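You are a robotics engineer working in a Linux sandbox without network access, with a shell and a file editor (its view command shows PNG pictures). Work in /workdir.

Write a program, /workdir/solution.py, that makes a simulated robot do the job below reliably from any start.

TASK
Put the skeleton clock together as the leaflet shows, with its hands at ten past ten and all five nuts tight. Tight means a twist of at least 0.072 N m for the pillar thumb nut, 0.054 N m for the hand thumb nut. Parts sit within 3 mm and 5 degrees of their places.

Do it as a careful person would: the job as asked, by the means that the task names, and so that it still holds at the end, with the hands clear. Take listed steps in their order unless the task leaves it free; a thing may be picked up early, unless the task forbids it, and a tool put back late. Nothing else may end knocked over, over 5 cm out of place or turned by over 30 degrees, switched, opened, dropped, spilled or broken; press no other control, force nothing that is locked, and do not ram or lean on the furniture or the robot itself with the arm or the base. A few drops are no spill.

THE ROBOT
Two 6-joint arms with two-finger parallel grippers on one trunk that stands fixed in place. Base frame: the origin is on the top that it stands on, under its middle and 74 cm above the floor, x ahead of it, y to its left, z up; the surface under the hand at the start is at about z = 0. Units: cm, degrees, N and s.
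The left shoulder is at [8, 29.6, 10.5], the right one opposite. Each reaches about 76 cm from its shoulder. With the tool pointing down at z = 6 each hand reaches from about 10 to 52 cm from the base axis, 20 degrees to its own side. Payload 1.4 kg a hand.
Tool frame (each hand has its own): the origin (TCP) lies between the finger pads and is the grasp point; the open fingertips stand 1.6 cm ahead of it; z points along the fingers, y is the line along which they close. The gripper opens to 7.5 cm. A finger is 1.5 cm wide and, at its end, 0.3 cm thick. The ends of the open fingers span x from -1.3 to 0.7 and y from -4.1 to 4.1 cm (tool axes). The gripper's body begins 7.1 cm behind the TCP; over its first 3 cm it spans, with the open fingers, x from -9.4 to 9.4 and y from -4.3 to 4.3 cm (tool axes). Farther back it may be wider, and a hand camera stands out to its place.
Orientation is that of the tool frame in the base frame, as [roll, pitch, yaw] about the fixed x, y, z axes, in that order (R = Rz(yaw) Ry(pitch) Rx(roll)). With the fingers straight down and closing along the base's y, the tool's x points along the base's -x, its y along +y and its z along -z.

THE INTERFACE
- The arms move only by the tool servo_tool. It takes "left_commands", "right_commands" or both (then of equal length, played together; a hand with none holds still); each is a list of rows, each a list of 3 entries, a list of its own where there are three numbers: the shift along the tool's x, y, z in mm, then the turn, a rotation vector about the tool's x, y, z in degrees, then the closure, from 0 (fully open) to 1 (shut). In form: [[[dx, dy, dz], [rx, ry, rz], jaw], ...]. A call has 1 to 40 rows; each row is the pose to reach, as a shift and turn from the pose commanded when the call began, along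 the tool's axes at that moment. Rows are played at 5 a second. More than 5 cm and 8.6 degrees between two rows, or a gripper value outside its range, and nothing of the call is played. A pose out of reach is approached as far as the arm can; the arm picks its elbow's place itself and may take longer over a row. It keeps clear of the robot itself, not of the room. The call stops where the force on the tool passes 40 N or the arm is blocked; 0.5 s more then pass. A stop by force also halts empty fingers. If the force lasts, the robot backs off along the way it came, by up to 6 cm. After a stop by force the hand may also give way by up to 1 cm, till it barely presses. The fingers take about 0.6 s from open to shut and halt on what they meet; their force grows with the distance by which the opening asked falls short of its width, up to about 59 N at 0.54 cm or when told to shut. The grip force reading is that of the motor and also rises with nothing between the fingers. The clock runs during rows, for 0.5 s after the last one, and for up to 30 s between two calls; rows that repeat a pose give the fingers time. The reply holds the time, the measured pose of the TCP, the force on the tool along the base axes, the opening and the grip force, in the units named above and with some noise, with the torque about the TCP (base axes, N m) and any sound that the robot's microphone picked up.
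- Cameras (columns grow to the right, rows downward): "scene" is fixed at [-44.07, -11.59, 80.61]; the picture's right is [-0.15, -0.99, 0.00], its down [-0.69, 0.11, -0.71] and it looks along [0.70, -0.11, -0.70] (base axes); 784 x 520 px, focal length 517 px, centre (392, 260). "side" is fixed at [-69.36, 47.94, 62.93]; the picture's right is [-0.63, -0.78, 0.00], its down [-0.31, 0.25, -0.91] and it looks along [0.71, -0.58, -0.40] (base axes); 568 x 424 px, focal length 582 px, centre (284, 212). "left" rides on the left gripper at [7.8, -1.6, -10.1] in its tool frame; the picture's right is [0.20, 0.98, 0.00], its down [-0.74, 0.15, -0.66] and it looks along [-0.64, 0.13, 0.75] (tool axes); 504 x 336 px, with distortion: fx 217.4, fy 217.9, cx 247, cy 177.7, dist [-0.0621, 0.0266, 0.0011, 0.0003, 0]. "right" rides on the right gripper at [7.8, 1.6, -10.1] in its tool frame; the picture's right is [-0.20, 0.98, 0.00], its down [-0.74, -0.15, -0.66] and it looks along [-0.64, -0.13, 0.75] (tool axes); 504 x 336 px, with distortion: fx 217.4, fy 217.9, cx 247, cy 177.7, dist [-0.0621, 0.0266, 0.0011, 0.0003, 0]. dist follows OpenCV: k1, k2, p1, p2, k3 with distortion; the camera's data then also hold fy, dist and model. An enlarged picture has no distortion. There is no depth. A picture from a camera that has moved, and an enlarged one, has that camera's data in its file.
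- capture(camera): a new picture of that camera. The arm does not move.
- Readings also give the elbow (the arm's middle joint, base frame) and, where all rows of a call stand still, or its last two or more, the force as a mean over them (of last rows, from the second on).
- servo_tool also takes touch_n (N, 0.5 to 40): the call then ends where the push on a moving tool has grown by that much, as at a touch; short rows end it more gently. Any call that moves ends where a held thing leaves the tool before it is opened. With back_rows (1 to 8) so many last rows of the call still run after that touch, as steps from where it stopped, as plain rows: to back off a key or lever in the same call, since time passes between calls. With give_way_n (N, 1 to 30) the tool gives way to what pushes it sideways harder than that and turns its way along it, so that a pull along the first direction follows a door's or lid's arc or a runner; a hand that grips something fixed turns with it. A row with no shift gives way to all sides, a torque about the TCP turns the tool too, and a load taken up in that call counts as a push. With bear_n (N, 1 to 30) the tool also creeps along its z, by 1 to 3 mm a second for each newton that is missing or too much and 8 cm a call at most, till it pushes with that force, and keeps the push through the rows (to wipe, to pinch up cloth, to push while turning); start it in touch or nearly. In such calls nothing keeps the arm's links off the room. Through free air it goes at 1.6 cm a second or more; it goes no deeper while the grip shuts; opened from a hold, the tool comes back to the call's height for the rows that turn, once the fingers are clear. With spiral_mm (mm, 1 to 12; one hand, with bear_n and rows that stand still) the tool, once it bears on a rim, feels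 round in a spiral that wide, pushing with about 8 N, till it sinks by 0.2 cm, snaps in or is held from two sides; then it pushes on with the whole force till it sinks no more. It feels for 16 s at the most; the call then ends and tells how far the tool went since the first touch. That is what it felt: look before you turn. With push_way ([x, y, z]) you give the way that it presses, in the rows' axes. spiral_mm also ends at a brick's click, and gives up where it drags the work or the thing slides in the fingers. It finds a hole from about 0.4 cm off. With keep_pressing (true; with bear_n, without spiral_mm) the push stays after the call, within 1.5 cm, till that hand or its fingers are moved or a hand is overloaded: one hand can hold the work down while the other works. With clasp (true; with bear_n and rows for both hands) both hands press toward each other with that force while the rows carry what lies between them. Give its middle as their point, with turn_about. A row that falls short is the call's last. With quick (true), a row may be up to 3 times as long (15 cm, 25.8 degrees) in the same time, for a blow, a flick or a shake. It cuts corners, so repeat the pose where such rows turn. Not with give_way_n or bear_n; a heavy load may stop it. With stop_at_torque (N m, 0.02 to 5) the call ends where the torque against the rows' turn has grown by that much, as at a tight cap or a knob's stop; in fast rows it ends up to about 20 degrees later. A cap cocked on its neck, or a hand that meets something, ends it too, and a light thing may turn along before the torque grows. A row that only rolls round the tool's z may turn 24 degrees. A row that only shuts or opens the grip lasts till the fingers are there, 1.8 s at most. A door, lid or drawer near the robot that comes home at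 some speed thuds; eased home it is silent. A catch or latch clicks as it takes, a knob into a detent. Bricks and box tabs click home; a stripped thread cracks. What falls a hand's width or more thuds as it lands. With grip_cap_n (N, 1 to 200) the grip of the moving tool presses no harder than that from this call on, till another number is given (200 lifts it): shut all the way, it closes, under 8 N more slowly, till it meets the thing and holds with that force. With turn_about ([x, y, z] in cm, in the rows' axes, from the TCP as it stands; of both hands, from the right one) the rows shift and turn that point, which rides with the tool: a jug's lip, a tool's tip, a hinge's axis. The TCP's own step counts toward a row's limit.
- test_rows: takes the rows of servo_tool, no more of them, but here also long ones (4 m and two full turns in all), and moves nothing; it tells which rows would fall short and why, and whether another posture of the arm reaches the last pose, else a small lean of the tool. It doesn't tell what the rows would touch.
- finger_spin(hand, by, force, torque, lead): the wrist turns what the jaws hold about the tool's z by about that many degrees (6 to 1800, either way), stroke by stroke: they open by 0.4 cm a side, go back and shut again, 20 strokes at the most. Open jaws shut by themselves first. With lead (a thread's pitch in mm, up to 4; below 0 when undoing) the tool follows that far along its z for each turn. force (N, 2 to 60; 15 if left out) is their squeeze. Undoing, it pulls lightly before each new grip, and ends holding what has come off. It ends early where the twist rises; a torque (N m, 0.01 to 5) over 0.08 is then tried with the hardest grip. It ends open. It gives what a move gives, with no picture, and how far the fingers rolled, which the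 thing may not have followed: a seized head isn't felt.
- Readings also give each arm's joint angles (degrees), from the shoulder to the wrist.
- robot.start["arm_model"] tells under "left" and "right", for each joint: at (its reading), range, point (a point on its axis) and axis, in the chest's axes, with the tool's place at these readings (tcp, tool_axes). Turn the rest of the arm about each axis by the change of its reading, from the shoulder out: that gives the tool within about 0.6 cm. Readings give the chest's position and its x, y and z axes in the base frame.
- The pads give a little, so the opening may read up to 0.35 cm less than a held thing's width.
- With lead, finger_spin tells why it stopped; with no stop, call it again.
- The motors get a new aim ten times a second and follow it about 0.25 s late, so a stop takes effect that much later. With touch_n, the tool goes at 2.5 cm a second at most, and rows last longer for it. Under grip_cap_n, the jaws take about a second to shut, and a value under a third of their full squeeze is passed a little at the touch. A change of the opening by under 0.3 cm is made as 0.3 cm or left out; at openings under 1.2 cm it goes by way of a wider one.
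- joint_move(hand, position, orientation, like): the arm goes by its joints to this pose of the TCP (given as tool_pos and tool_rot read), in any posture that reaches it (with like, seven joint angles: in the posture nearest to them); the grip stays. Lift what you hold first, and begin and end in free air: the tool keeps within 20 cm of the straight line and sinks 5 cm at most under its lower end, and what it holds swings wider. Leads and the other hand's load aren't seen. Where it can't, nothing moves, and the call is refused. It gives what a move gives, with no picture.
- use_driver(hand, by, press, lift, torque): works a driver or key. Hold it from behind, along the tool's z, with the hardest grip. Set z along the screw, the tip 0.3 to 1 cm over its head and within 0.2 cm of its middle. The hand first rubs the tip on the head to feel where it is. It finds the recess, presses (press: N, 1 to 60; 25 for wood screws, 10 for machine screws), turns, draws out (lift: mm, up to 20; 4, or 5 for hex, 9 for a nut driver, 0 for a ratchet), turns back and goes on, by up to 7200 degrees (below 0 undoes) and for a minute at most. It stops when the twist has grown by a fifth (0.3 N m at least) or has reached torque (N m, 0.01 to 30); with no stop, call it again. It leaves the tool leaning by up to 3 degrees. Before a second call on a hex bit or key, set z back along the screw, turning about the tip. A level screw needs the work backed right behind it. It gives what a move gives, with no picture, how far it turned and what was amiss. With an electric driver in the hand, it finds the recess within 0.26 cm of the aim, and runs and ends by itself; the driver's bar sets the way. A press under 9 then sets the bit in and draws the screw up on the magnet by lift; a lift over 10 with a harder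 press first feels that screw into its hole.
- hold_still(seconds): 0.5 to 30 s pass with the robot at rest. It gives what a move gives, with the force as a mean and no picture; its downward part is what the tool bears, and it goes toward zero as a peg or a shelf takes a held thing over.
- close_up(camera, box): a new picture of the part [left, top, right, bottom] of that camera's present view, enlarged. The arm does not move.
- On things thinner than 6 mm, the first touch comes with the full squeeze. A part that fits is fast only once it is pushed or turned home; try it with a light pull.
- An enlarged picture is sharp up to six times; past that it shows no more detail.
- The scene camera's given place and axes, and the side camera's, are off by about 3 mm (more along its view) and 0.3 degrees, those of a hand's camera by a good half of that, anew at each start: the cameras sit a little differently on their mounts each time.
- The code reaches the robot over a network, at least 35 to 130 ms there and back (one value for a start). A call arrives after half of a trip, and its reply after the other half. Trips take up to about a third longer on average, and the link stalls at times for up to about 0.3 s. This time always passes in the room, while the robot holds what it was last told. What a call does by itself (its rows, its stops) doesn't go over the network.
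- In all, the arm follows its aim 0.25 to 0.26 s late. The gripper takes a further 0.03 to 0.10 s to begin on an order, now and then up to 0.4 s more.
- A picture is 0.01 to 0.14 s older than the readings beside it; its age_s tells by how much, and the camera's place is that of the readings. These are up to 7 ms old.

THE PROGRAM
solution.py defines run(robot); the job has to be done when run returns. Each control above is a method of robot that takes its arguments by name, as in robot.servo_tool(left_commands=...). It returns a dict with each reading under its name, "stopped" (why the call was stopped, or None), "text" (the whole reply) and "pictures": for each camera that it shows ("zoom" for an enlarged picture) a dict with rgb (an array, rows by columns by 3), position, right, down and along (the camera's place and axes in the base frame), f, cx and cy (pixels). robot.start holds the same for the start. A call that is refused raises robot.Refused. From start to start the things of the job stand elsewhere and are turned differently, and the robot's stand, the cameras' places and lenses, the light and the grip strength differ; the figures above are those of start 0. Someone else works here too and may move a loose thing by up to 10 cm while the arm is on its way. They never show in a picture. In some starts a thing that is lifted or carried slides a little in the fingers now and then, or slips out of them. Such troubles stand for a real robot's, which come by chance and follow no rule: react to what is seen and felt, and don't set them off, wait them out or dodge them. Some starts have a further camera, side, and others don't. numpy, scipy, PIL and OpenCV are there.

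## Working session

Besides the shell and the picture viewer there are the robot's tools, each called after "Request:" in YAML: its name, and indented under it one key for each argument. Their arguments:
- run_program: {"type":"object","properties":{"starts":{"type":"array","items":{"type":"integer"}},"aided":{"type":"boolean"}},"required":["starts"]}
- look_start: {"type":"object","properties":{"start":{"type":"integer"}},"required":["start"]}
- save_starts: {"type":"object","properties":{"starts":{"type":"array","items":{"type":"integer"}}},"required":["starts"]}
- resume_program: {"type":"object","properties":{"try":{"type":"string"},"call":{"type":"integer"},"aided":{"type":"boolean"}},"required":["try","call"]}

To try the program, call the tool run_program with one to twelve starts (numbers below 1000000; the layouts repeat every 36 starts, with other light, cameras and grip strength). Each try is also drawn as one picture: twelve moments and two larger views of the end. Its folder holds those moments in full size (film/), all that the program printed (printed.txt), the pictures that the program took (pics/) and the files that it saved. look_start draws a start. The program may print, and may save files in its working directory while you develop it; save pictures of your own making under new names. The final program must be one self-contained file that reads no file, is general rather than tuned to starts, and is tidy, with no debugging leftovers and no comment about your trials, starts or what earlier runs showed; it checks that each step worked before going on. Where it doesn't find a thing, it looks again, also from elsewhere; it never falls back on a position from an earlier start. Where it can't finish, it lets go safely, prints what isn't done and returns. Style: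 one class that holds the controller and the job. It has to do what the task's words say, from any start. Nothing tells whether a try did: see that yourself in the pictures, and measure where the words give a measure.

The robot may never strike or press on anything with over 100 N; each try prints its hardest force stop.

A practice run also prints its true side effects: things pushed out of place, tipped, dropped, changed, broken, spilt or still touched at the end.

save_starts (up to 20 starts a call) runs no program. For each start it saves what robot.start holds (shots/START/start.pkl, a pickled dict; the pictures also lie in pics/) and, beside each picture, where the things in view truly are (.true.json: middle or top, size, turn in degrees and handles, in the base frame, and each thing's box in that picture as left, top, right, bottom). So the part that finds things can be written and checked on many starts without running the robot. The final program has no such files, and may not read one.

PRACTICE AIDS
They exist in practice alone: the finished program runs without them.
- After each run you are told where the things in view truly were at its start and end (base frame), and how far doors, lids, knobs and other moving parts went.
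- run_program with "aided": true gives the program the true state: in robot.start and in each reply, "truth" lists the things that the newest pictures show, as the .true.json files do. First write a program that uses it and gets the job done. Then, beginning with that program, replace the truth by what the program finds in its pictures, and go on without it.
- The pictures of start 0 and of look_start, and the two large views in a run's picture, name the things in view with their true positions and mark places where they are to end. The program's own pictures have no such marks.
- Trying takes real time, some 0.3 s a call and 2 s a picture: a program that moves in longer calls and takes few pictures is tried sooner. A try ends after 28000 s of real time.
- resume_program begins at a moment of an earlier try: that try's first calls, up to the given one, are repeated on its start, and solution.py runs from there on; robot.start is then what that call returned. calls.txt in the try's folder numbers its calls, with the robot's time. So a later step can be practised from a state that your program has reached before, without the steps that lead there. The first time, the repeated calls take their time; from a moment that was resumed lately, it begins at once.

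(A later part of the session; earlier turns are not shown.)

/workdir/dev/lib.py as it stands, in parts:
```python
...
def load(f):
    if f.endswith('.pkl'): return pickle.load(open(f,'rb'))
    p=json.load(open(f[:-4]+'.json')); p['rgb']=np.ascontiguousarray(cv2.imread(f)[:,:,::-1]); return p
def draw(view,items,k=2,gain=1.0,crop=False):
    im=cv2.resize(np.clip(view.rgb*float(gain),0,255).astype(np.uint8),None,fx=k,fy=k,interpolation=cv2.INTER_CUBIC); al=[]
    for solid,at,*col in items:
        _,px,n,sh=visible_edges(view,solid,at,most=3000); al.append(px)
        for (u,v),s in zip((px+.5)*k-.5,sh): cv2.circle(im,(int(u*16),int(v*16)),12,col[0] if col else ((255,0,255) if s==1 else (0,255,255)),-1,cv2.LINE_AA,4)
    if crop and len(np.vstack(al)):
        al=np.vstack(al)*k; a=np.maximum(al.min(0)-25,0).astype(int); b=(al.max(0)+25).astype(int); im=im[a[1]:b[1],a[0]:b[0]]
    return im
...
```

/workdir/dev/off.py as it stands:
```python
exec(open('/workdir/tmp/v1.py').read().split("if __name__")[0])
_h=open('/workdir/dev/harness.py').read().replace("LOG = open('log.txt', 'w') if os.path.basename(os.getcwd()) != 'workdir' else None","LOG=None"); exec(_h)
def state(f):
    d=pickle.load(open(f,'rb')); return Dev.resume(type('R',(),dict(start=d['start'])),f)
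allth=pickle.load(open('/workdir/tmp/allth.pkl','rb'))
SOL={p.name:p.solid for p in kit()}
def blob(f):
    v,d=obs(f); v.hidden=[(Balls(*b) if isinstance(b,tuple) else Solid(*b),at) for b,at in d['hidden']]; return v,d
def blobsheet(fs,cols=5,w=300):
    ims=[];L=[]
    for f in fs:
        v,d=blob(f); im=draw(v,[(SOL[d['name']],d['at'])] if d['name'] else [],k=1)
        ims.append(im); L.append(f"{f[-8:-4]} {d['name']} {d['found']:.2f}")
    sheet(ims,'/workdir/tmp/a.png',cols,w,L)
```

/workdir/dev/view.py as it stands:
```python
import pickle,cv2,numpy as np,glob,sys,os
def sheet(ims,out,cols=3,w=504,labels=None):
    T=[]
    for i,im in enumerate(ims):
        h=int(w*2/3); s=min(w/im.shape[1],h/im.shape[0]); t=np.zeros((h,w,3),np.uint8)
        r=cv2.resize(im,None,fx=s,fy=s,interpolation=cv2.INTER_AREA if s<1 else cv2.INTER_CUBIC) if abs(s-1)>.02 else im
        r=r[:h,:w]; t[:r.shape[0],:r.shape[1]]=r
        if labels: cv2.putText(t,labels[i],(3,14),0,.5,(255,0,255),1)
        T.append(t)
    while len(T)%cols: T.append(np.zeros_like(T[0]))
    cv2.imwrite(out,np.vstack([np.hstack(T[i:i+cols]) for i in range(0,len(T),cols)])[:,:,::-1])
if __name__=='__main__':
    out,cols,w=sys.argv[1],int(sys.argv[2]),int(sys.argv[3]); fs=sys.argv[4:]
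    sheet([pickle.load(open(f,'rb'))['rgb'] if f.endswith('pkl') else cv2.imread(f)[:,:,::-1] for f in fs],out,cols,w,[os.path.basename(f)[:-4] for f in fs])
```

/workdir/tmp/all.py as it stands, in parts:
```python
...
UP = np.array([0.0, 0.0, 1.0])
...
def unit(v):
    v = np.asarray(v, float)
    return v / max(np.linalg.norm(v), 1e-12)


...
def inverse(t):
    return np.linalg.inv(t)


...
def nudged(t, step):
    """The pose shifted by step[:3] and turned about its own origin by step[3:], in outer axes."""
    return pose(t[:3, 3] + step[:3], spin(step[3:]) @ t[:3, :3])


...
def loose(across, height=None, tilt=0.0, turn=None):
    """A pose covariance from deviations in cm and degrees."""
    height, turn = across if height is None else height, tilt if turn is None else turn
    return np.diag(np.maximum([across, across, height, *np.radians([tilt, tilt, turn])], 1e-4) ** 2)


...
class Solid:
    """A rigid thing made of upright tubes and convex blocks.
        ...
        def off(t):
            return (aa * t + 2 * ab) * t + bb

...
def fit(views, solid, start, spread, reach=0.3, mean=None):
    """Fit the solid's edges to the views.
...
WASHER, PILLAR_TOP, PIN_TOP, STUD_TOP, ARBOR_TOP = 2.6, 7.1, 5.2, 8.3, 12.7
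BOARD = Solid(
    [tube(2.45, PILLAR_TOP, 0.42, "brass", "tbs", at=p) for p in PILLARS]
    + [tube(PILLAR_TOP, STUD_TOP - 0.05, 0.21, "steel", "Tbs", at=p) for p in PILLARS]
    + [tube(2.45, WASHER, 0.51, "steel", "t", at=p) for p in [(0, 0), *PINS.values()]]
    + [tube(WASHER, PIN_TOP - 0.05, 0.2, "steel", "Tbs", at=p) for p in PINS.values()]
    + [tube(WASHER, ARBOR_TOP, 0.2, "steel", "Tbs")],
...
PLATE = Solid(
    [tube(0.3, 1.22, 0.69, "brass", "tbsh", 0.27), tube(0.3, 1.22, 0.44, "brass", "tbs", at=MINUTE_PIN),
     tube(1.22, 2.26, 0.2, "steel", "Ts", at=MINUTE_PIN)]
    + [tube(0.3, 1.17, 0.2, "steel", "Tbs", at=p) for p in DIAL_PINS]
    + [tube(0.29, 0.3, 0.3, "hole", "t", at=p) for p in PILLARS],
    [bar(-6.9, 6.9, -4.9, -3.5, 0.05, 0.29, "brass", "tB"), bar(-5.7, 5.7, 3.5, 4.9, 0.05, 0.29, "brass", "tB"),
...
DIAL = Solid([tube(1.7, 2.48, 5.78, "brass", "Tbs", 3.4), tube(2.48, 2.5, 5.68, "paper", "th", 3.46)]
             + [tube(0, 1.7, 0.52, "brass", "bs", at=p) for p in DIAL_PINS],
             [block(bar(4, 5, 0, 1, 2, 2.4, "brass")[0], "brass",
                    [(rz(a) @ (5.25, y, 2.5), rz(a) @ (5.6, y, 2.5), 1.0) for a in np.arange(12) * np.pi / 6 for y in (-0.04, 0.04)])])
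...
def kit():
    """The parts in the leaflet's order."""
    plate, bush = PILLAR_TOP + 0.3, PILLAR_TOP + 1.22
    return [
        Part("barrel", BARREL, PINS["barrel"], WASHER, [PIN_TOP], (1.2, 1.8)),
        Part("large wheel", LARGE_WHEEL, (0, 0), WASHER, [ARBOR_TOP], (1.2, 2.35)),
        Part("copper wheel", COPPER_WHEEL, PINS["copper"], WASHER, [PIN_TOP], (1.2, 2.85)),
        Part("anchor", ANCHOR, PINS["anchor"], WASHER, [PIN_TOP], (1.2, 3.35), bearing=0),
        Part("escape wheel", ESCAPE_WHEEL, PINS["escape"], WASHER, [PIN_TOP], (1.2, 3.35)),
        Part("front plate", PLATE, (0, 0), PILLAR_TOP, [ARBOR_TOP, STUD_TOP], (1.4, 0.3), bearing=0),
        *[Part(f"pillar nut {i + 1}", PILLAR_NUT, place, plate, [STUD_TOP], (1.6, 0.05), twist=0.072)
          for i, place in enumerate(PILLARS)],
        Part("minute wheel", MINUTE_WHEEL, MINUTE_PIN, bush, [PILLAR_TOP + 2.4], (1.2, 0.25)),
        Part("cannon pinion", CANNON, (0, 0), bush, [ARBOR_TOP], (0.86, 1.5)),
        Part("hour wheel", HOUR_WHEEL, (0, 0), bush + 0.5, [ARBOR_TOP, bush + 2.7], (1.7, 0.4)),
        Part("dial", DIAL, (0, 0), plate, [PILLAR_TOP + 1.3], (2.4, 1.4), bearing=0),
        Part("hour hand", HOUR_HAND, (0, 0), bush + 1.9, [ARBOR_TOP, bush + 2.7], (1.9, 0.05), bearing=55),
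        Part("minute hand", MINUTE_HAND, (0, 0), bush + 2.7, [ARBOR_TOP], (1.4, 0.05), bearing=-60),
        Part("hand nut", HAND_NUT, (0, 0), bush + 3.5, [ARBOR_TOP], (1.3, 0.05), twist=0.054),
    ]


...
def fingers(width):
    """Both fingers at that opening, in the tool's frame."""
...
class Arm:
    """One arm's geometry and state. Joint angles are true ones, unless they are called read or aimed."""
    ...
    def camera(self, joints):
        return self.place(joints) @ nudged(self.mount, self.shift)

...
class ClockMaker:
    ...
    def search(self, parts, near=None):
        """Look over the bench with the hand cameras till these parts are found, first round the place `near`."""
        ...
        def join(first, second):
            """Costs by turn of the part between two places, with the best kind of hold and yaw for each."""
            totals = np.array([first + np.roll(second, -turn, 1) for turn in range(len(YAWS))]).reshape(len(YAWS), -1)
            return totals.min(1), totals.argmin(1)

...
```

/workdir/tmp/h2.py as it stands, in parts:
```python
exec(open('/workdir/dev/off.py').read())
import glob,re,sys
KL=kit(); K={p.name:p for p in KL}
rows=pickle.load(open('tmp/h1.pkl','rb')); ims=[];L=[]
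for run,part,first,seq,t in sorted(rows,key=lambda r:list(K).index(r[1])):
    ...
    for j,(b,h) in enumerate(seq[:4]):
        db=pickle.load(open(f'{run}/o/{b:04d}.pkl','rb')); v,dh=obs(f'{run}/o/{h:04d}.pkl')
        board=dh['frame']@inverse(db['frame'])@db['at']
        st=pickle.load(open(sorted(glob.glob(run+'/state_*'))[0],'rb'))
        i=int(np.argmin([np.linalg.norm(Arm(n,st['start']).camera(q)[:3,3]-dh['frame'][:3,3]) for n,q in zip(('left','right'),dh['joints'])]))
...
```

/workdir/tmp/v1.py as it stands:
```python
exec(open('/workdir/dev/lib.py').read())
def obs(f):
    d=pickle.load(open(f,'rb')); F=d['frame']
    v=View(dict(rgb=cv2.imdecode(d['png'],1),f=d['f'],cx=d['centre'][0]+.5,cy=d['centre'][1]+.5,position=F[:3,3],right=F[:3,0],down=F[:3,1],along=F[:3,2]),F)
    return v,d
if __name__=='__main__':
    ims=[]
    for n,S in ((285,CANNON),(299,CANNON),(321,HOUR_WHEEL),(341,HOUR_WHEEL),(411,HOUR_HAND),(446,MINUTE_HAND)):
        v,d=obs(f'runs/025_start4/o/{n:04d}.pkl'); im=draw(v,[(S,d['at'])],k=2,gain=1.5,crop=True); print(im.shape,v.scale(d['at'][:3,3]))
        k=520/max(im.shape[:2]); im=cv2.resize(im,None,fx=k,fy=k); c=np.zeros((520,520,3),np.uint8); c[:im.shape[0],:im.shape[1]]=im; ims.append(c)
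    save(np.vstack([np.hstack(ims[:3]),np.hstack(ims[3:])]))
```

```bash
cd /workdir; cat > tmp/h3.py <<'EOF'
exec(open('/workdir/dev/off.py').read())
import glob,re,sys
KL=kit(); K={p.name:p for p in KL}
rows=pickle.load(open('tmp/h1.pkl','rb')); ims=[];L=[]
z=PILLAR_TOP+0.3
DIALLED=Solid(BOARD.tubes+[(x,y,lo+z,hi+z,*r) for x,y,lo,hi,*r in DIAL.tubes[:2]],BOARD.blocks)
def lifted(S,z): return [(x,y,lo+z,hi+z,*r) for x,y,lo,hi,*r in S.tubes],[(c+UP*z,np.column_stack([f[:,:3],f[:,3]-f[:,2]*z]),s,[(a+UP*z,b+UP*z,w) for a,b,w in l]) for c,f,s,l in S.blocks]
t,b=lifted(PLATE,PILLAR_TOP); PLATED=Solid(BOARD.tubes+t,BOARD.blocks+b)
for run,part,first,seq,t in sorted(rows,key=lambda r:list(K).index(r[1])):
    p=K[part]
    if KL.index(p)<6: continue
    for S,skip in ((BOARD,''),(DIALLED,'dial') if KL.index(p)>13 else (PLATED,'front plate')):
      out=[]
      for j,(b,h) in enumerate(seq[-4:]):
        v,db=obs(f'{run}/o/{b:04d}.pkl'); dh=pickle.load(open(f'{run}/o/{h:04d}.pkl','rb'))
        board=db['at']
        st=pickle.load(open(sorted(glob.glob(run+'/state_*'))[0],'rb'))
        i=int(np.argmin([np.linalg.norm(Arm(n,st['start']).camera(q)[:3,3]-dh['frame'][:3,3]) for n,q in zip(('left','right'),dh['joints'])]))
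        tool=db['frame']@inverse(nudged(st['A'][i]['mount'],st['A'][i]['shift'])); held=db['frame']@inverse(dh['frame'])@dh['at']
        v.hidden=[(q.solid,board@q.seat) for q in KL[:KL.index(p)] if q.name!=skip]+[(p.solid,held),(fingers(dh['widths'][i]),tool)]
        seen,cov,found=fit([v],S,board,loose(0.15,0.15,0.3,0.5),0.3)
        rel=inverse(seen)@held; off=rel[:3,3]-p.seat[:3,3]; ray=unit(rel[:3,3]-(inverse(seen)@v.frame)[:3,3]); a=unit(ray*[1,1,0]); s=np.cross(UP,a)
        out.append('%5.2f %5.2f %5.2f (%.2f)'%(off@a,off@s,off[2],found))
        if j==3 and '33' in run and KL.index(p)>11: ims.append(draw(v,[(S,seen)],k=2)); L.append(f'{b} {part}')
      print(run[9:].ljust(8),part.ljust(14),skip.ljust(12),' | '.join(out))
sheet(ims[-6:],'tmp/a.png',2,800,L[-6:])
EOF
python3 tmp/h3.py
```

```text
start26  pillar nut 1                -0.09  0.09  4.26 (0.72) | -0.03 -0.03  1.88 (0.70) |  0.02  0.02  0.80 (0.73) | -0.07  0.02  0.51 (0.74)
start26  pillar nut 1   front plate  -0.08  0.09  4.28 (0.73) | -0.02 -0.02  1.92 (0.69) |  0.02  0.02  0.83 (0.71) | -0.05  0.03  0.52 (0.69)
start33  pillar nut 1                -0.15  0.10  1.12 (0.66) |  0.10 -0.10  1.22 (0.66) |  0.03  0.03  1.19 (0.67) | -0.10  0.05  0.43 (0.68)
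start33  pillar nut 1   front plate  -0.14  0.09  1.25 (0.64) |  0.12 -0.09  1.34 (0.64) |  0.04  0.03  1.31 (0.65) | -0.11  0.05  0.56 (0.66)
start6   pillar nut 1                 0.04 -0.16  3.96 (0.70) | -0.02 -0.04  1.25 (0.65) | -0.10 -0.02  0.50 (0.66)
start6   pillar nut 1   front plate   0.11 -0.10  4.01 (0.69) |  0.07 -0.03  1.27 (0.71) | -0.04  0.01  0.55 (0.71)
start26  pillar nut 2                 0.22 -0.19  1.50 (0.72) |  0.18  0.02  1.36 (0.72) | -0.03 -0.01  1.35 (0.70) |  0.02  0.01  0.47 (0.74)
start26  pillar nut 2   front plate   0.22 -0.21  1.51 (0.67) |  0.11 -0.01  1.41 (0.67) | -0.05 -0.04  1.40 (0.69) | -0.04 -0.01  0.51 (0.68)
start33  pillar nut 2                 0.30 -0.10  3.97 (0.69) |  0.06 -0.10  1.29 (0.68) | -0.08 -0.04  1.08 (0.68) | -0.08 -0.02  0.44 (0.69)
start33  pillar nut 2   front plate   0.35 -0.05  4.07 (0.67) |  0.08 -0.07  1.41 (0.64) | -0.06 -0.01  1.20 (0.67) | -0.07  0.00  0.55 (0.69)
start6   pillar nut 2                 0.03 -0.12  3.94 (0.78) |  0.11  0.03  1.37 (0.77) | -0.02  0.00  1.18 (0.79) | -0.13 -0.01  0.56 (0.76)
start6   pillar nut 2   front plate   0.03 -0.07  4.01 (0.69) |  0.10  0.05  1.40 (0.66) | -0.01  0.03  1.22 (0.66) | -0.15  0.01  0.58 (0.68)
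start26  pillar nut 3                 0.09 -0.03  4.24 (0.78) | -0.06 -0.17  1.41 (0.80) | -0.02 -0.00  1.36 (0.79) | -0.10  0.05  0.56 (0.78)
start26  pillar nut 3   front plate   0.12 -0.08  4.29 (0.74) | -0.05 -0.21  1.45 (0.74) | -0.01 -0.04  1.40 (0.73) | -0.07 -0.00  0.57 (0.72)
start33  pillar nut 3                 0.20  0.08  0.85 (0.55) |  0.41  0.31  0.82 (0.53) |  0.02 -0.08  1.26 (0.52) | -0.14 -0.06  0.70 (0.57)
start33  pillar nut 3   front plate   0.47  0.15  0.97 (0.58) |  0.60  0.39  0.98 (0.58) |  0.25 -0.01  1.38 (0.61) |  0.13  0.03  0.87 (0.56)
start6   pillar nut 3                -0.04  0.01  3.93 (0.75) |  0.03 -0.02  1.20 (0.77) | -0.06  0.01  0.48 (0.76)
start6   pillar nut 3   front plate  -0.03  0.05  4.02 (0.70) |  0.03  0.00  1.31 (0.67) | -0.06  0.03  0.57 (0.67)
start26  pillar nut 4                 0.30 -0.11  4.03 (0.76) |  0.02 -0.05  1.01 (0.78) | -0.01  0.02  0.46 (0.80)
start26  pillar nut 4   front plate   0.34 -0.13  4.05 (0.76) |  0.04 -0.08  1.05 (0.75) |  0.00 -0.02  0.49 (0.77)
start33  pillar nut 4                -0.05 -0.17  3.92 (0.61) |  0.10 -0.09  1.30 (0.62) |  0.07  0.06  1.38 (0.62) | -0.03  0.02  0.48 (0.62)
start33  pillar nut 4   front plate  -0.07 -0.18  3.98 (0.64) |  0.10 -0.08  1.37 (0.66) |  0.08  0.07  1.47 (0.66) | -0.03  0.02  0.51 (0.67)
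start6   pillar nut 4                 0.05 -0.04  3.93 (0.74) |  0.02  0.01  1.37 (0.77) | -0.13 -0.01  0.59 (0.76)
start6   pillar nut 4   front plate   0.11 -0.00  4.04 (0.73) |  0.07  0.04  1.39 (0.75) | -0.09  0.02  0.62 (0.76)
start33  minute wheel                 0.08  0.03  1.65 (0.75) |  0.04 -0.10  0.94 (0.75) |  0.06 -0.10  0.76 (0.76) | -0.01 -0.10 -0.04 (0.72)
start33  minute wheel   front plate   0.04  0.10  1.67 (0.72) |  0.01 -0.03  0.95 (0.72) |  0.01 -0.04  0.77 (0.73) | -0.05 -0.05  0.01 (0.72)
start6   minute wheel                 0.16  0.00  1.52 (0.76) | -0.05 -0.00  1.45 (0.79) | -0.11 -0.05  0.50 (0.78) | -0.10 -0.05 -0.03 (0.77)
start6   minute wheel   front plate   0.14  0.04  1.59 (0.68) | -0.05  0.04  1.53 (0.68) | -0.11 -0.01  0.57 (0.67) | -0.10 -0.02  0.05 (0.66)
start33  cannon pinion                0.27 -0.07  5.07 (0.78) |  0.12 -0.04  4.84 (0.77) |  0.01 -0.08  3.92 (0.79) |  0.01 -0.02  0.06 (0.77)
start33  cannon pinion  front plate   0.21  0.03  5.07 (0.73) |  0.06  0.08  4.85 (0.70) | -0.06 -0.00  3.95 (0.70) | -0.04  0.01  0.08 (0.71)
start33  hour wheel                   0.11  0.17  2.44 (0.80) |  0.16  0.16  2.20 (0.82) | -0.09  0.04  1.50 (0.78) | -0.10 -0.11 -0.08 (0.74)
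start33  hour wheel     front plate   0.07  0.22  2.45 (0.72) |  0.12  0.22  2.21 (0.74) | -0.14  0.10  1.55 (0.71) | -0.12 -0.05 -0.05 (0.71)
start33  dial                        -0.09  0.02  1.22 (0.75) | -0.11  0.00  0.63 (0.77) | -0.11  0.02  0.20 (0.76) | -0.11 -0.00  0.03 (0.76)
start33  dial           front plate  -0.04  0.04  1.28 (0.69) | -0.06  0.03  0.68 (0.67) | -0.08  0.02  0.24 (0.66) | -0.09  0.00  0.08 (0.65)
start33  hour hand                    0.12  0.16  0.66 (0.75) |  0.21  0.08  0.65 (0.72) | -0.09  0.15  0.28 (0.72) | -0.03  0.10  0.03 (0.72)
start33  hour hand      dial          0.15  0.15  0.72 (0.74) |  0.23  0.08  0.72 (0.72) | -0.06  0.17  0.34 (0.71) | -0.02  0.11  0.09 (0.71)
start33  minute hand                 -0.05 -0.13  1.81 (0.73) | -0.04 -0.04  1.94 (0.71) | -0.03  0.03  1.01 (0.79) | -0.08  0.01 -0.05 (0.72)
start33  minute hand    dial         -0.02 -0.03  1.92 (0.71) |  0.02  0.07  2.04 (0.71) |  0.00  0.09  1.12 (0.72) | -0.03  0.08  0.05 (0.69)
start33  hand nut                     0.12 -0.07  3.60 (0.68) |  0.03  0.04  1.13 (0.73) |  0.08  0.11  0.95 (0.73) |  0.51  0.19  0.41 (0.74)
start33  hand nut       dial          0.21  0.03  3.65 (0.72) |  0.09  0.13  1.25 (0.73) |  0.14  0.19  1.05 (0.73) |  0.57  0.32  0.51 (0.74)
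```

```bash
cd /workdir; ls runs/030_start4 runs/036_start33 | head -60; tail -25 runs/030_start4/log.txt | cut -c1-200; cat runs/030_start4/printed.txt | tail; cat tmp/pl.py; cat tmp/t5.py; cat dev/st.py
```

```text
runs/030_start4:
calls.txt
film
film.png
log.txt
o
pics
printed.txt
solution.py
state_477.pkl
state_569.pkl

runs/036_start33:
b
calls.txt
film
film.png
log.txt
o
pics
printed.txt
q
solution.py
state_1025.pkl
state_1063.pkl
state_1113.pkl
state_1141.pkl
state_144.pkl
state_179.pkl
state_214.pkl
state_243.pkl
state_276.pkl
state_311.pkl
state_348.pkl
state_466.pkl
state_579.pkl
state_716.pkl
state_841.pkl
state_944.pkl
state_982.pkl
[525 t844 c5]   see seated 0.62 [ 0.03 -0.03  0.14  0.29  0.54  0.  ]
[527 t860 c5] stroke 0.14 True 205.19 0.65 [0.0, -0.03, 0.01] [1.2, 3.1, 0.5] 1.19 [-0.38 -0.06 -0.06]
[530 t868 c5]   see board 0.78 [-0.01  0.01  0.03 -0.02  0.    0.06]
[531 t868 c5]   see seated 0.63 [ 0.04 -0.03  0.12  0.35  0.46 -0.  ]
[533 t882 c5] stroke 0.12 True 204.89 0.8 [-0.04, 0.04, 0.04] [1.6, 1.7, -0.2] 1.13 [-0.29 -0.06 -0.09]
[536 t890 c5]   see board 0.77 [ 0.01  0.03  0.05  0.03 -0.02  0.07]
[537 t890 c5]   see seated 0.65 [ 0.04 -0.03  0.06  0.29  0.44  0.  ]
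[539 t905 c5] stroke 0.06 True 205.01 0.72 [-0.06, 0.0, 0.05] [1.7, 3.0, 0.6] 1.19 [-0.33 -0.05  0.03]
[542 t913 c6]   see board 0.75 [ 0.    0.01  0.01  0.02 -0.03 -0.07]
[543 t913 c6]   see seated 0.65 [ 0.03 -0.01  0.02  0.41  0.37 -0.  ]
   !! 545 servo_tool stopped in row 25 (right hand): the torque grew by the amount asked; the commanded pose is now the measured one | time: 925.1 right joints allow a turn about the tool's z of: [90.
[546 t926 c6] stroke 0.02 False 137.93 -0.11 [-0.06, 0.01, 0.0] [-0.7, -0.1, -0.3] 1.13 [-0.19 -0.15 -0.08]
[549 t932 c6]   see board 0.78 [-0.02  0.01  0.03 -0.04 -0.02  0.07]
[550 t932 c6]   see seated 0.62 [ 0.03 -0.03 -0.03  0.47  0.47 -0.  ]
   !! 552 servo_tool stopped in row 5 (right hand): the torque grew by the amount asked; the commanded pose is now the measured one | time: 936.0 right joints allow a turn about the tool's z of: [220.
[553 t937 c6] stroke -0.03 False 5.53 -0.07 [0.08, -0.04, 0.04] [0.2, -0.1, -1.1] 1.13 [ 0.02  0.01 -0.09]
[556 t939 c6]   see board 0.75 [ 0.12 -0.04  0.   -0.09 -0.07 -0.01]
[557 t939 c6]   see seated 0.64 [ 0.02 -0.02  0.    0.43  0.16  0.  ]
   !! 559 servo_tool stopped in row 9 (right hand): the torque grew by the amount asked; the commanded pose is now the measured one | time: 944.5 right joints allow a turn about the tool's z of: [220.
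[560 t945 c6] stroke 0.0 False 10.77 -0.02 [0.01, -0.01, 0.01] [0.0, 0.7, 0.1] 1.13 [-0.06  0.03 -0.12]
[563 t948 c7]   see board 0.7 [ 0.28 -0.13 -0.12 -0.2  -0.06 -0.31]
[564 t948 c7]   see seated 0.64 [ 0.   -0.03  0.15  0.33 -0.01 -0.  ]
   !! 566 servo_tool stopped in row 7 (right hand): the torque grew by the amount asked; the commanded pose is now the measured one | time: 952.8 right joints allow a turn about the tool's z of: [220.
[567 t954 c7] stroke 0.15 False 9.16 -0.04 [0.0, 0.0, 0.02] [0.7, 0.0, -0.5] 1.13 [-0.24  0.05 -0.22]
[569 t962 c7] KEEP 569
done
exec(open('/workdir/dev/fake.py').read())
os.makedirs('/workdir/tmp/w',exist_ok=True); os.chdir('/workdir/tmp/w')
for s in range(int(sys.argv[1]),36,2):
    st=pickle.load(open(f'/workdir/shots/{s}/start.pkl','rb')); st['truth']=allth[s]; c=Dev(Fake(st)); c.say=lambda *a:None; c.cheat(); c.place_walls()
    for a in c.arms: a.read=np.radians([np.sign(a.base[1])*60,-22,5,-15,0,0])
    out=[]; t0=time.time()
    for p in c.parts:
        if p.at is None:
            p.at=c.board.at@p.seat; p.seated=True
        else:
            n=0; d=np.hypot(*p.at[:2,3])
            try:
                for n in range(4):
                    arm,hold,at,final=c.plan(p); p.at=at
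                    if final: break
                if n: out.append(f'{p.name}:{n}'+('' if final else '!!!'))
            except Trouble as e: out.append(f'[{e} {n} {p.at[:2,3].round()}]')
            p.at=c.board.at@p.seat; p.seated=True
        if p.twist:
            try: a,pi,f,l=c.sweep(p); out.append(f'{a.name[0]}{np.degrees(f-l):.0f}/{np.degrees(pi):.0f}')
            except Trouble as e: out.append(f'[{e}]')
    print(s,round(time.time()-t0),' '.join(out),flush=True)
exec(open('/workdir/dev/fake.py').read())
os.makedirs('/workdir/tmp/w',exist_ok=True); os.chdir('/workdir/tmp/w')
s=int(sys.argv[1])
st=pickle.load(open(f'/workdir/shots/{s}/start.pkl','rb')); st['truth']=allth[s]; c=Dev(Fake(st))
c.find_room(); c.find_peg_board(['scene'])
for a in c.arms: c.park(a,margin=3)
for a in c.arms: c.calibrate(a); c.park(a)
n=[0]; old=c.scan
def scan(*a):
    n[0]+=1
    if n[0]>2: raise KeyError
    return old(*a)
c.scan=scan
try: c.search(c.parts)
except KeyError: pass
c.cheat(); c.place_walls()
def find(view,solid,at,spread,turns=(0,)): return at,spread/4+loose(.01,tilt=.1),.9
c.find=find; st0=c.stroke
def stroke(a,*k):
    a.band*=0; a.landing=None; st0(a,*k)
c.stroke=stroke; c.recognise=lambda *a:[]
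for p in c.parts[:7]:
    c.robot.grip=p.width
    if p.twist:
        for k in range(2):
            try: c.advance(p)
            except Trouble as e: print('T',e); c.recover()
    else: c.fit_part(p)
p=c.parts[10]; c.robot.grip=p.width; a,h,at,f=c.plan(p); c.make_way(a); c.pick(a,p,h); c.recover()
try: c.find_board_again()
except Trouble as e: print(e)
import re,sys,glob,numpy as np
def vec(l): return np.array([float(x) for x in re.findall(r'-?\d+\.?\d*',l[l.rindex('['):])])
rows={}
for d in sorted(glob.glob(f'/workdir/runs/{sys.argv[1]}_*'),key=lambda d:int(d.split('start')[-1])):
    st=d.split('start')[-1]; name=None
    for l in open(d+'/log.txt'):
        if '] plan ' in l: name=re.search(r'plan (.*?) (left|right)',l)[1]; name=re.sub(r' \d','',name); ms=[]; w=None
        elif 'pick miss' in l: ms.append(vec(l))
        elif '] width' in l: w=float(l.split()[-2]); first=True
        elif 'see held' in l and w is not None and first:
            first=False; rows.setdefault(name,[]).append((st,len(ms),ms[0][2]+1,ms[1][2],ms[-1][2],w,vec(l)[2],float(re.search(r'held \[(\S+)',l)[1])))
for n,r in rows.items():
    r=r[:10]
    print(n,' st',' '.join(x[0] for x in r))
    for k,t in ((1,'n'),(3,'z 1st'),(4,'z last'),(5,'width'),(6,'held dz')): print('   ',t.ljust(8),' '.join(f'{x[k]:5.2f}' for x in r))
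```

```bash
cd /workdir; python3 dev/view.py tmp/a.png 3 560 runs/030_start4/o/{0472,0542,0549,0556,0563}.jpg runs/030_start4/film.png; python3 dev/st.py 036
```

```text
barrel  st 0 3 5 6 7 16 26 33
    n         2.00  2.00  5.00  2.00  2.00  2.00  2.00  3.00
    z 1st     0.03 -0.01 -0.12 -0.02 -0.01 -0.05  0.05  0.03
    z last    0.03 -0.01  0.06 -0.02 -0.01 -0.05  0.05  0.08
    width     1.12  1.15  1.13  1.14  1.12  1.13  1.10  1.11
    held dz   0.15  0.14  0.18  0.14  0.01 -0.01  0.05  0.10
large wheel  st 0 3 5 6 7 16 26 33
    n         2.00  2.00  2.00  2.00  2.00  2.00  2.00  4.00
    z 1st     0.00  0.03 -0.03 -0.02  0.01  0.02  0.08 -0.26
    z last    0.00  0.03 -0.03 -0.02  0.01  0.02  0.08  0.01
    width     1.03  1.08  1.03  1.08  1.07  1.09  1.06  1.08
    held dz   0.11 -0.16  0.08  0.18  0.16 -0.02  0.01  0.19
copper wheel  st 0 3 5 6 7 16 26 33
    n         2.00  4.00  4.00  2.00  2.00  2.00  4.00  2.00
    z 1st    -0.04  0.26  0.27  0.01 -0.08  0.07 -0.18 -0.01
    z last   -0.04 -0.09 -0.07  0.01 -0.08  0.07  0.07 -0.01
    width     1.09  1.01  1.08  1.05  1.01  1.09  1.03  1.05
    held dz   0.11  0.35  0.02  0.08  0.20  0.12  0.08  0.11
anchor  st 0 3 5 6 7 16 26 33
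    n         3.00  4.00  2.00  2.00  5.00  2.00  3.00  2.00
    z 1st    -0.12  0.13  0.03 -0.04  0.49 -0.04 -0.12 -0.02
    z last   -0.07 -0.10  0.03 -0.04  0.03 -0.04 -0.01 -0.02
    width     1.03  1.05  1.08  1.05  1.05  1.04  1.03  1.03
    held dz   0.23  0.11  0.15  0.02 -0.02 -0.03  0.11  0.05
escape wheel  st 0 3 6 7 16 16 26 33
    n         2.00  2.00  2.00  2.00  2.00  5.00  2.00  2.00
    z 1st    -0.01  0.02  0.02  0.07 -0.02 -0.40 -0.03  0.04
    z last   -0.01  0.02  0.02  0.07 -0.02 -0.23 -0.03  0.04
    width     1.01  1.01  1.02  1.05  1.04  1.02  1.03  1.05
    held dz   0.20  0.10  0.08  0.05  0.23  0.33  0.07  0.18
front plate  st 0 6 7 7 7 26 33
    n         5.00  5.00  5.00  5.00  5.00  2.00  3.00
    z 1st     0.16 -0.65 -0.23 -0.56 -0.49 -0.02 -0.16
    z last   -1.55  0.16 -0.28 -0.47  0.37 -0.02  0.09
    width     1.33  1.29  1.53  1.60  1.52  1.33  1.30
    held dz   1.74 -0.11  0.54  0.01  0.07  0.03  0.11
pillar nut  st 6 6 6 6 26 26 26 26 33 33
    n         2.00  2.00  2.00  3.00  4.00  3.00  2.00  3.00  3.00  4.00
    z 1st    -0.01 -0.07 -0.04  0.11 -0.12 -0.14 -0.10  0.20 -0.13  0.02
    z last   -0.01 -0.07 -0.04  0.01  0.04 -0.09 -0.10  0.06  0.04  0.06
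    width     1.47  1.50  1.41  1.44  1.48  1.41  1.44  1.41  1.46  1.49
    held dz   0.12  0.20  0.05 -0.09  0.19  0.13  0.18  0.02  0.02  0.14
minute wheel  st 6 33 33
    n         2.00  5.00  3.00
    z 1st    -0.08  0.13  0.06
    z last   -0.08  0.02 -0.08
    width     0.96  1.03  1.03
    held dz   0.21  0.15  0.27
cannon pinion  st 33
    n         4.00
    z 1st     0.37
    z last   -0.06
    width     0.73
    held dz   0.15
hour wheel  st 33
    n         3.00
    z 1st     0.13
    z last    0.02
    width     1.59
    held dz   0.20
dial  st 33
    n         3.00
    z 1st     0.05
    z last    0.06
    width     2.21
    held dz   0.13
hour hand  st 33
    n         4.00
    z 1st    -0.21
    z last    0.05
    width     1.76
    held dz   0.10
minute hand  st 33
    n         2.00
    z 1st    -0.08
    z last   -0.08
    width     1.30
    held dz   0.11
hand nut  st 33
    n         5.00
    z 1st    -0.24
    z last   -0.10
    width     1.11
    held dz   0.11
```

View /workdir/tmp/a.png

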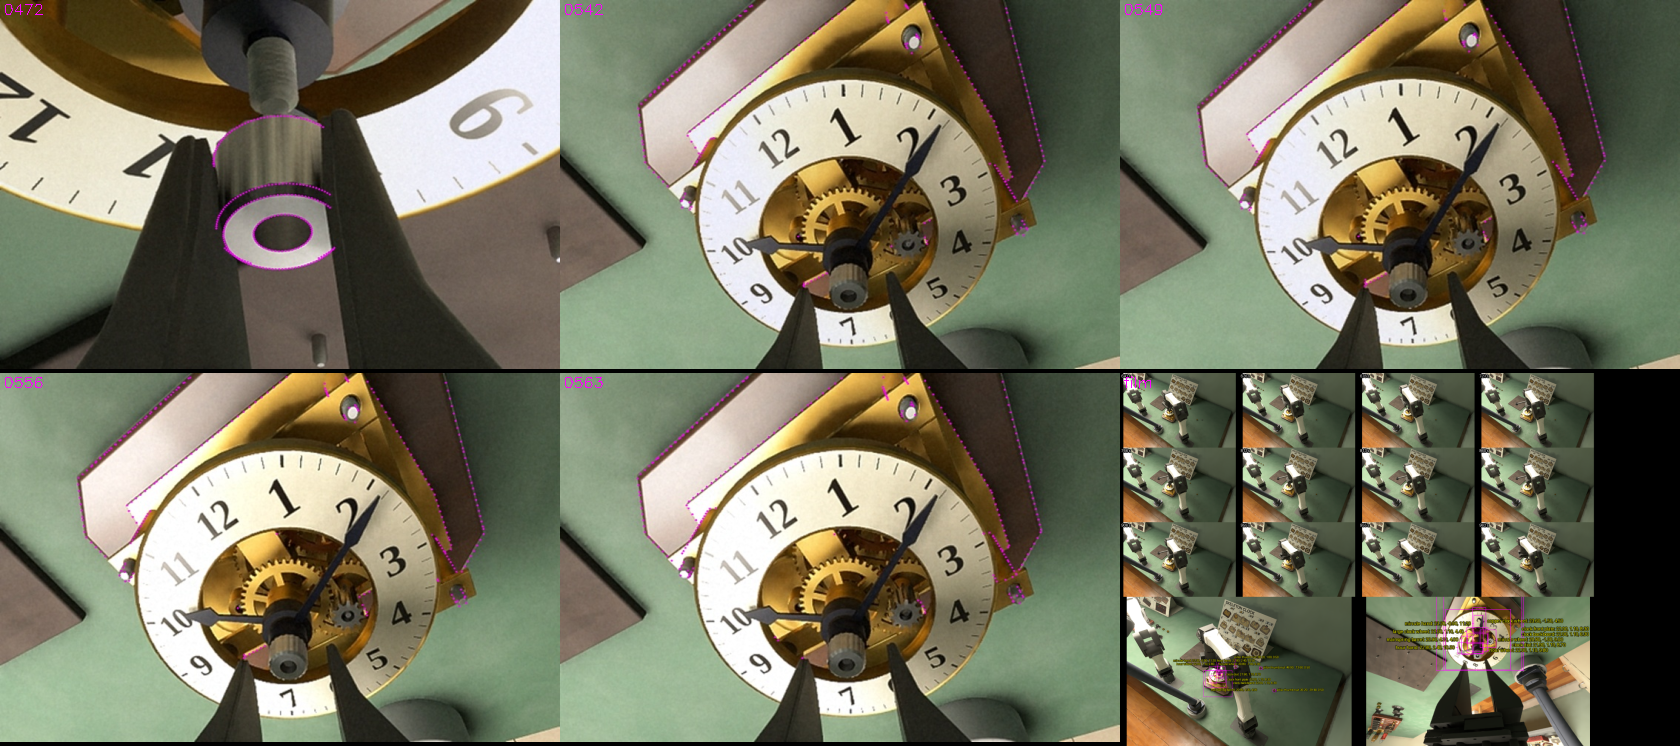

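```bash
cd /workdir; cat > tmp/s1.py <<'EOF'
import re,glob,sys,collections
A=collections.defaultdict(list);B=collections.defaultdict(list);H=collections.defaultdict(list)
for d in sorted(glob.glob(f'runs/{sys.argv[1]}_*')):
    name=None
    for l in open(d+'/log.txt'):
        if '] plan ' in l: name=re.sub(r' \d','',re.search(r'plan (.*?) (left|right)',l)[1]); first=True; fs=True
        elif name and re.search(r'see '+name,l) and first: first=False; A[name].append(re.search(r'\[([^\]]*)\] \[',l[l.index('see'):])[1].split())
        elif 'see seated' in l and fs: fs=False; B[name].append(re.search(r'\[([^\]]*)\] \[',l[l.index('see'):])[1].split())
        elif 'see held' in l: H[name].append(float(re.search(r'held \[(\S+)',l)[1]))
for n in A:
    print(n.ljust(14),'first:',' '.join('%s/%s'%tuple(x) for x in A[n])); print(' '*14,'seated:',' '.join('%s/%s'%tuple(x) for x in B[n]),' held min/med',min(H[n],default=0),sorted(H[n] or [0])[len(H[n])//2])
EOF
python3 tmp/s1.py 036; grep -h "see board" runs/036*/log.txt | awk '{for(i=1;i<=NF;i++) if($i=="board") printf "%.2f\n",$(i+1)}' | sort -n | awk '{a[NR]=$1} END{print NR, a[1],a[int(NR*.01)+1],a[int(NR*.05)],a[int(NR*.5)]}'
```

```text
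barrel         first: 0.74/0.7 0.67/0.62 0.75/0.72 0.7/0.69 0.59/0.51 0.73/0.7 0.7/0.65 0.73/0.68
               seated: 0.66/0.62 0.63/0.6 0.65/0.62 0.62/0.53 0.54/0.5 0.54/0.52 0.62/0.58 0.7/0.67  held min/med 0.53 0.64
large wheel    first: 0.7/0.69 0.66/0.65 0.7/0.7 0.68/0.68 0.65/0.63 0.7/0.69 0.67/0.66 0.63/0.62
               seated: 0.59/0.6 0.56/0.54 0.56/0.51 0.58/0.6 0.55/0.54 0.55/0.54 0.57/0.58 0.62/0.64  held min/med 0.5 0.62
copper wheel   first: 0.73/0.73 0.62/0.61 0.69/0.69 0.63/0.62 0.55/0.56 0.7/0.71 0.67/0.67 0.63/0.63
               seated: 0.64/0.65 0.63/0.66 0.63/0.63 0.7/0.7 0.58/0.61 0.63/0.68 0.64/0.67 0.58/0.6  held min/med 0.49 0.6
anchor         first: 0.77/0.75 0.78/0.75 0.76/0.77 0.75/0.71 0.6/0.63 0.77/0.76 0.74/0.72 0.66/0.61 0.67/0.62
               seated: 0.75/0.76 0.78/0.76 0.7/0.72 0.63/0.64 0.69/0.74 0.76/0.76 0.78/0.81 0.73/0.78  held min/med 0.57 0.69
escape wheel   first: 0.57/0.56 0.62/0.6 0.59/0.6 0.2/0.19 0.12/0.07 0.11/0.06 0.6/0.61 0.59/0.6 0.64/0.61 0.38/0.39 0.4/0.45 0.63/0.61 0.55/0.57
               seated: 0.52/0.49 0.56/0.57 0.64/0.66 0.55/0.52 0.58/0.55  held min/med 0.29 0.53
front plate    first: 0.8/0.77 0.79/0.76 0.04/0.33 0.82/0.79 0.81/0.73 0.78/0.68 0.77/0.65 0.77/0.65 0.11/0.08 0.76/0.64
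               seated: 0.77/0.75 0.72/0.68 0.69/0.66  held min/med 0.06 0.72
pillar nut     first: 0.87/0.87 0.79/0.83 0.78/0.82 0.79/0.8 0.76/0.82 0.76/0.78 0.75/0.8 0.74/0.79 0.78/0.81 0.78/0.79 0.78/0.76 0.77/0.83
               seated: 0.77/0.79 0.72/0.75 0.71/0.74 0.76/0.78 0.6/0.7 0.78/0.86 0.71/0.82 0.76/0.9 0.64/0.7 0.69/0.74 0.65/0.71 0.65/0.71  held min/med 0.61 0.78
minute wheel   first: 0.63/0.62 0.64/0.65 0.63/0.64 0./0. 0.6/0.56 0.58/0.55 0.62/0.61
               seated: 0.53/0.45 0.58/0.52  held min/med 0.47 0.55
cannon pinion  first: 0.78/0.81
               seated: 0.66/0.53  held min/med 0.58 0.6
hour wheel     first: 0.64/0.64
               seated: 0.57/0.58  held min/med 0.54 0.57
dial           first: 0.79/0.75
               seated: 0.74/0.71  held min/med 0.68 0.72
hour hand      first: 0.75/0.75
               seated: 0.74/0.76  held min/med 0.58 0.6
minute hand    first: 0.81/0.74
               seated: 0.53/0.56  held min/med 0.44 0.58
hand nut       first: 0.68/0.6 0./0. 0./0.
               seated: 0.13/0.13  held min/med 0.68 0.77
864 0.10 0.42 0.62 0.73
```

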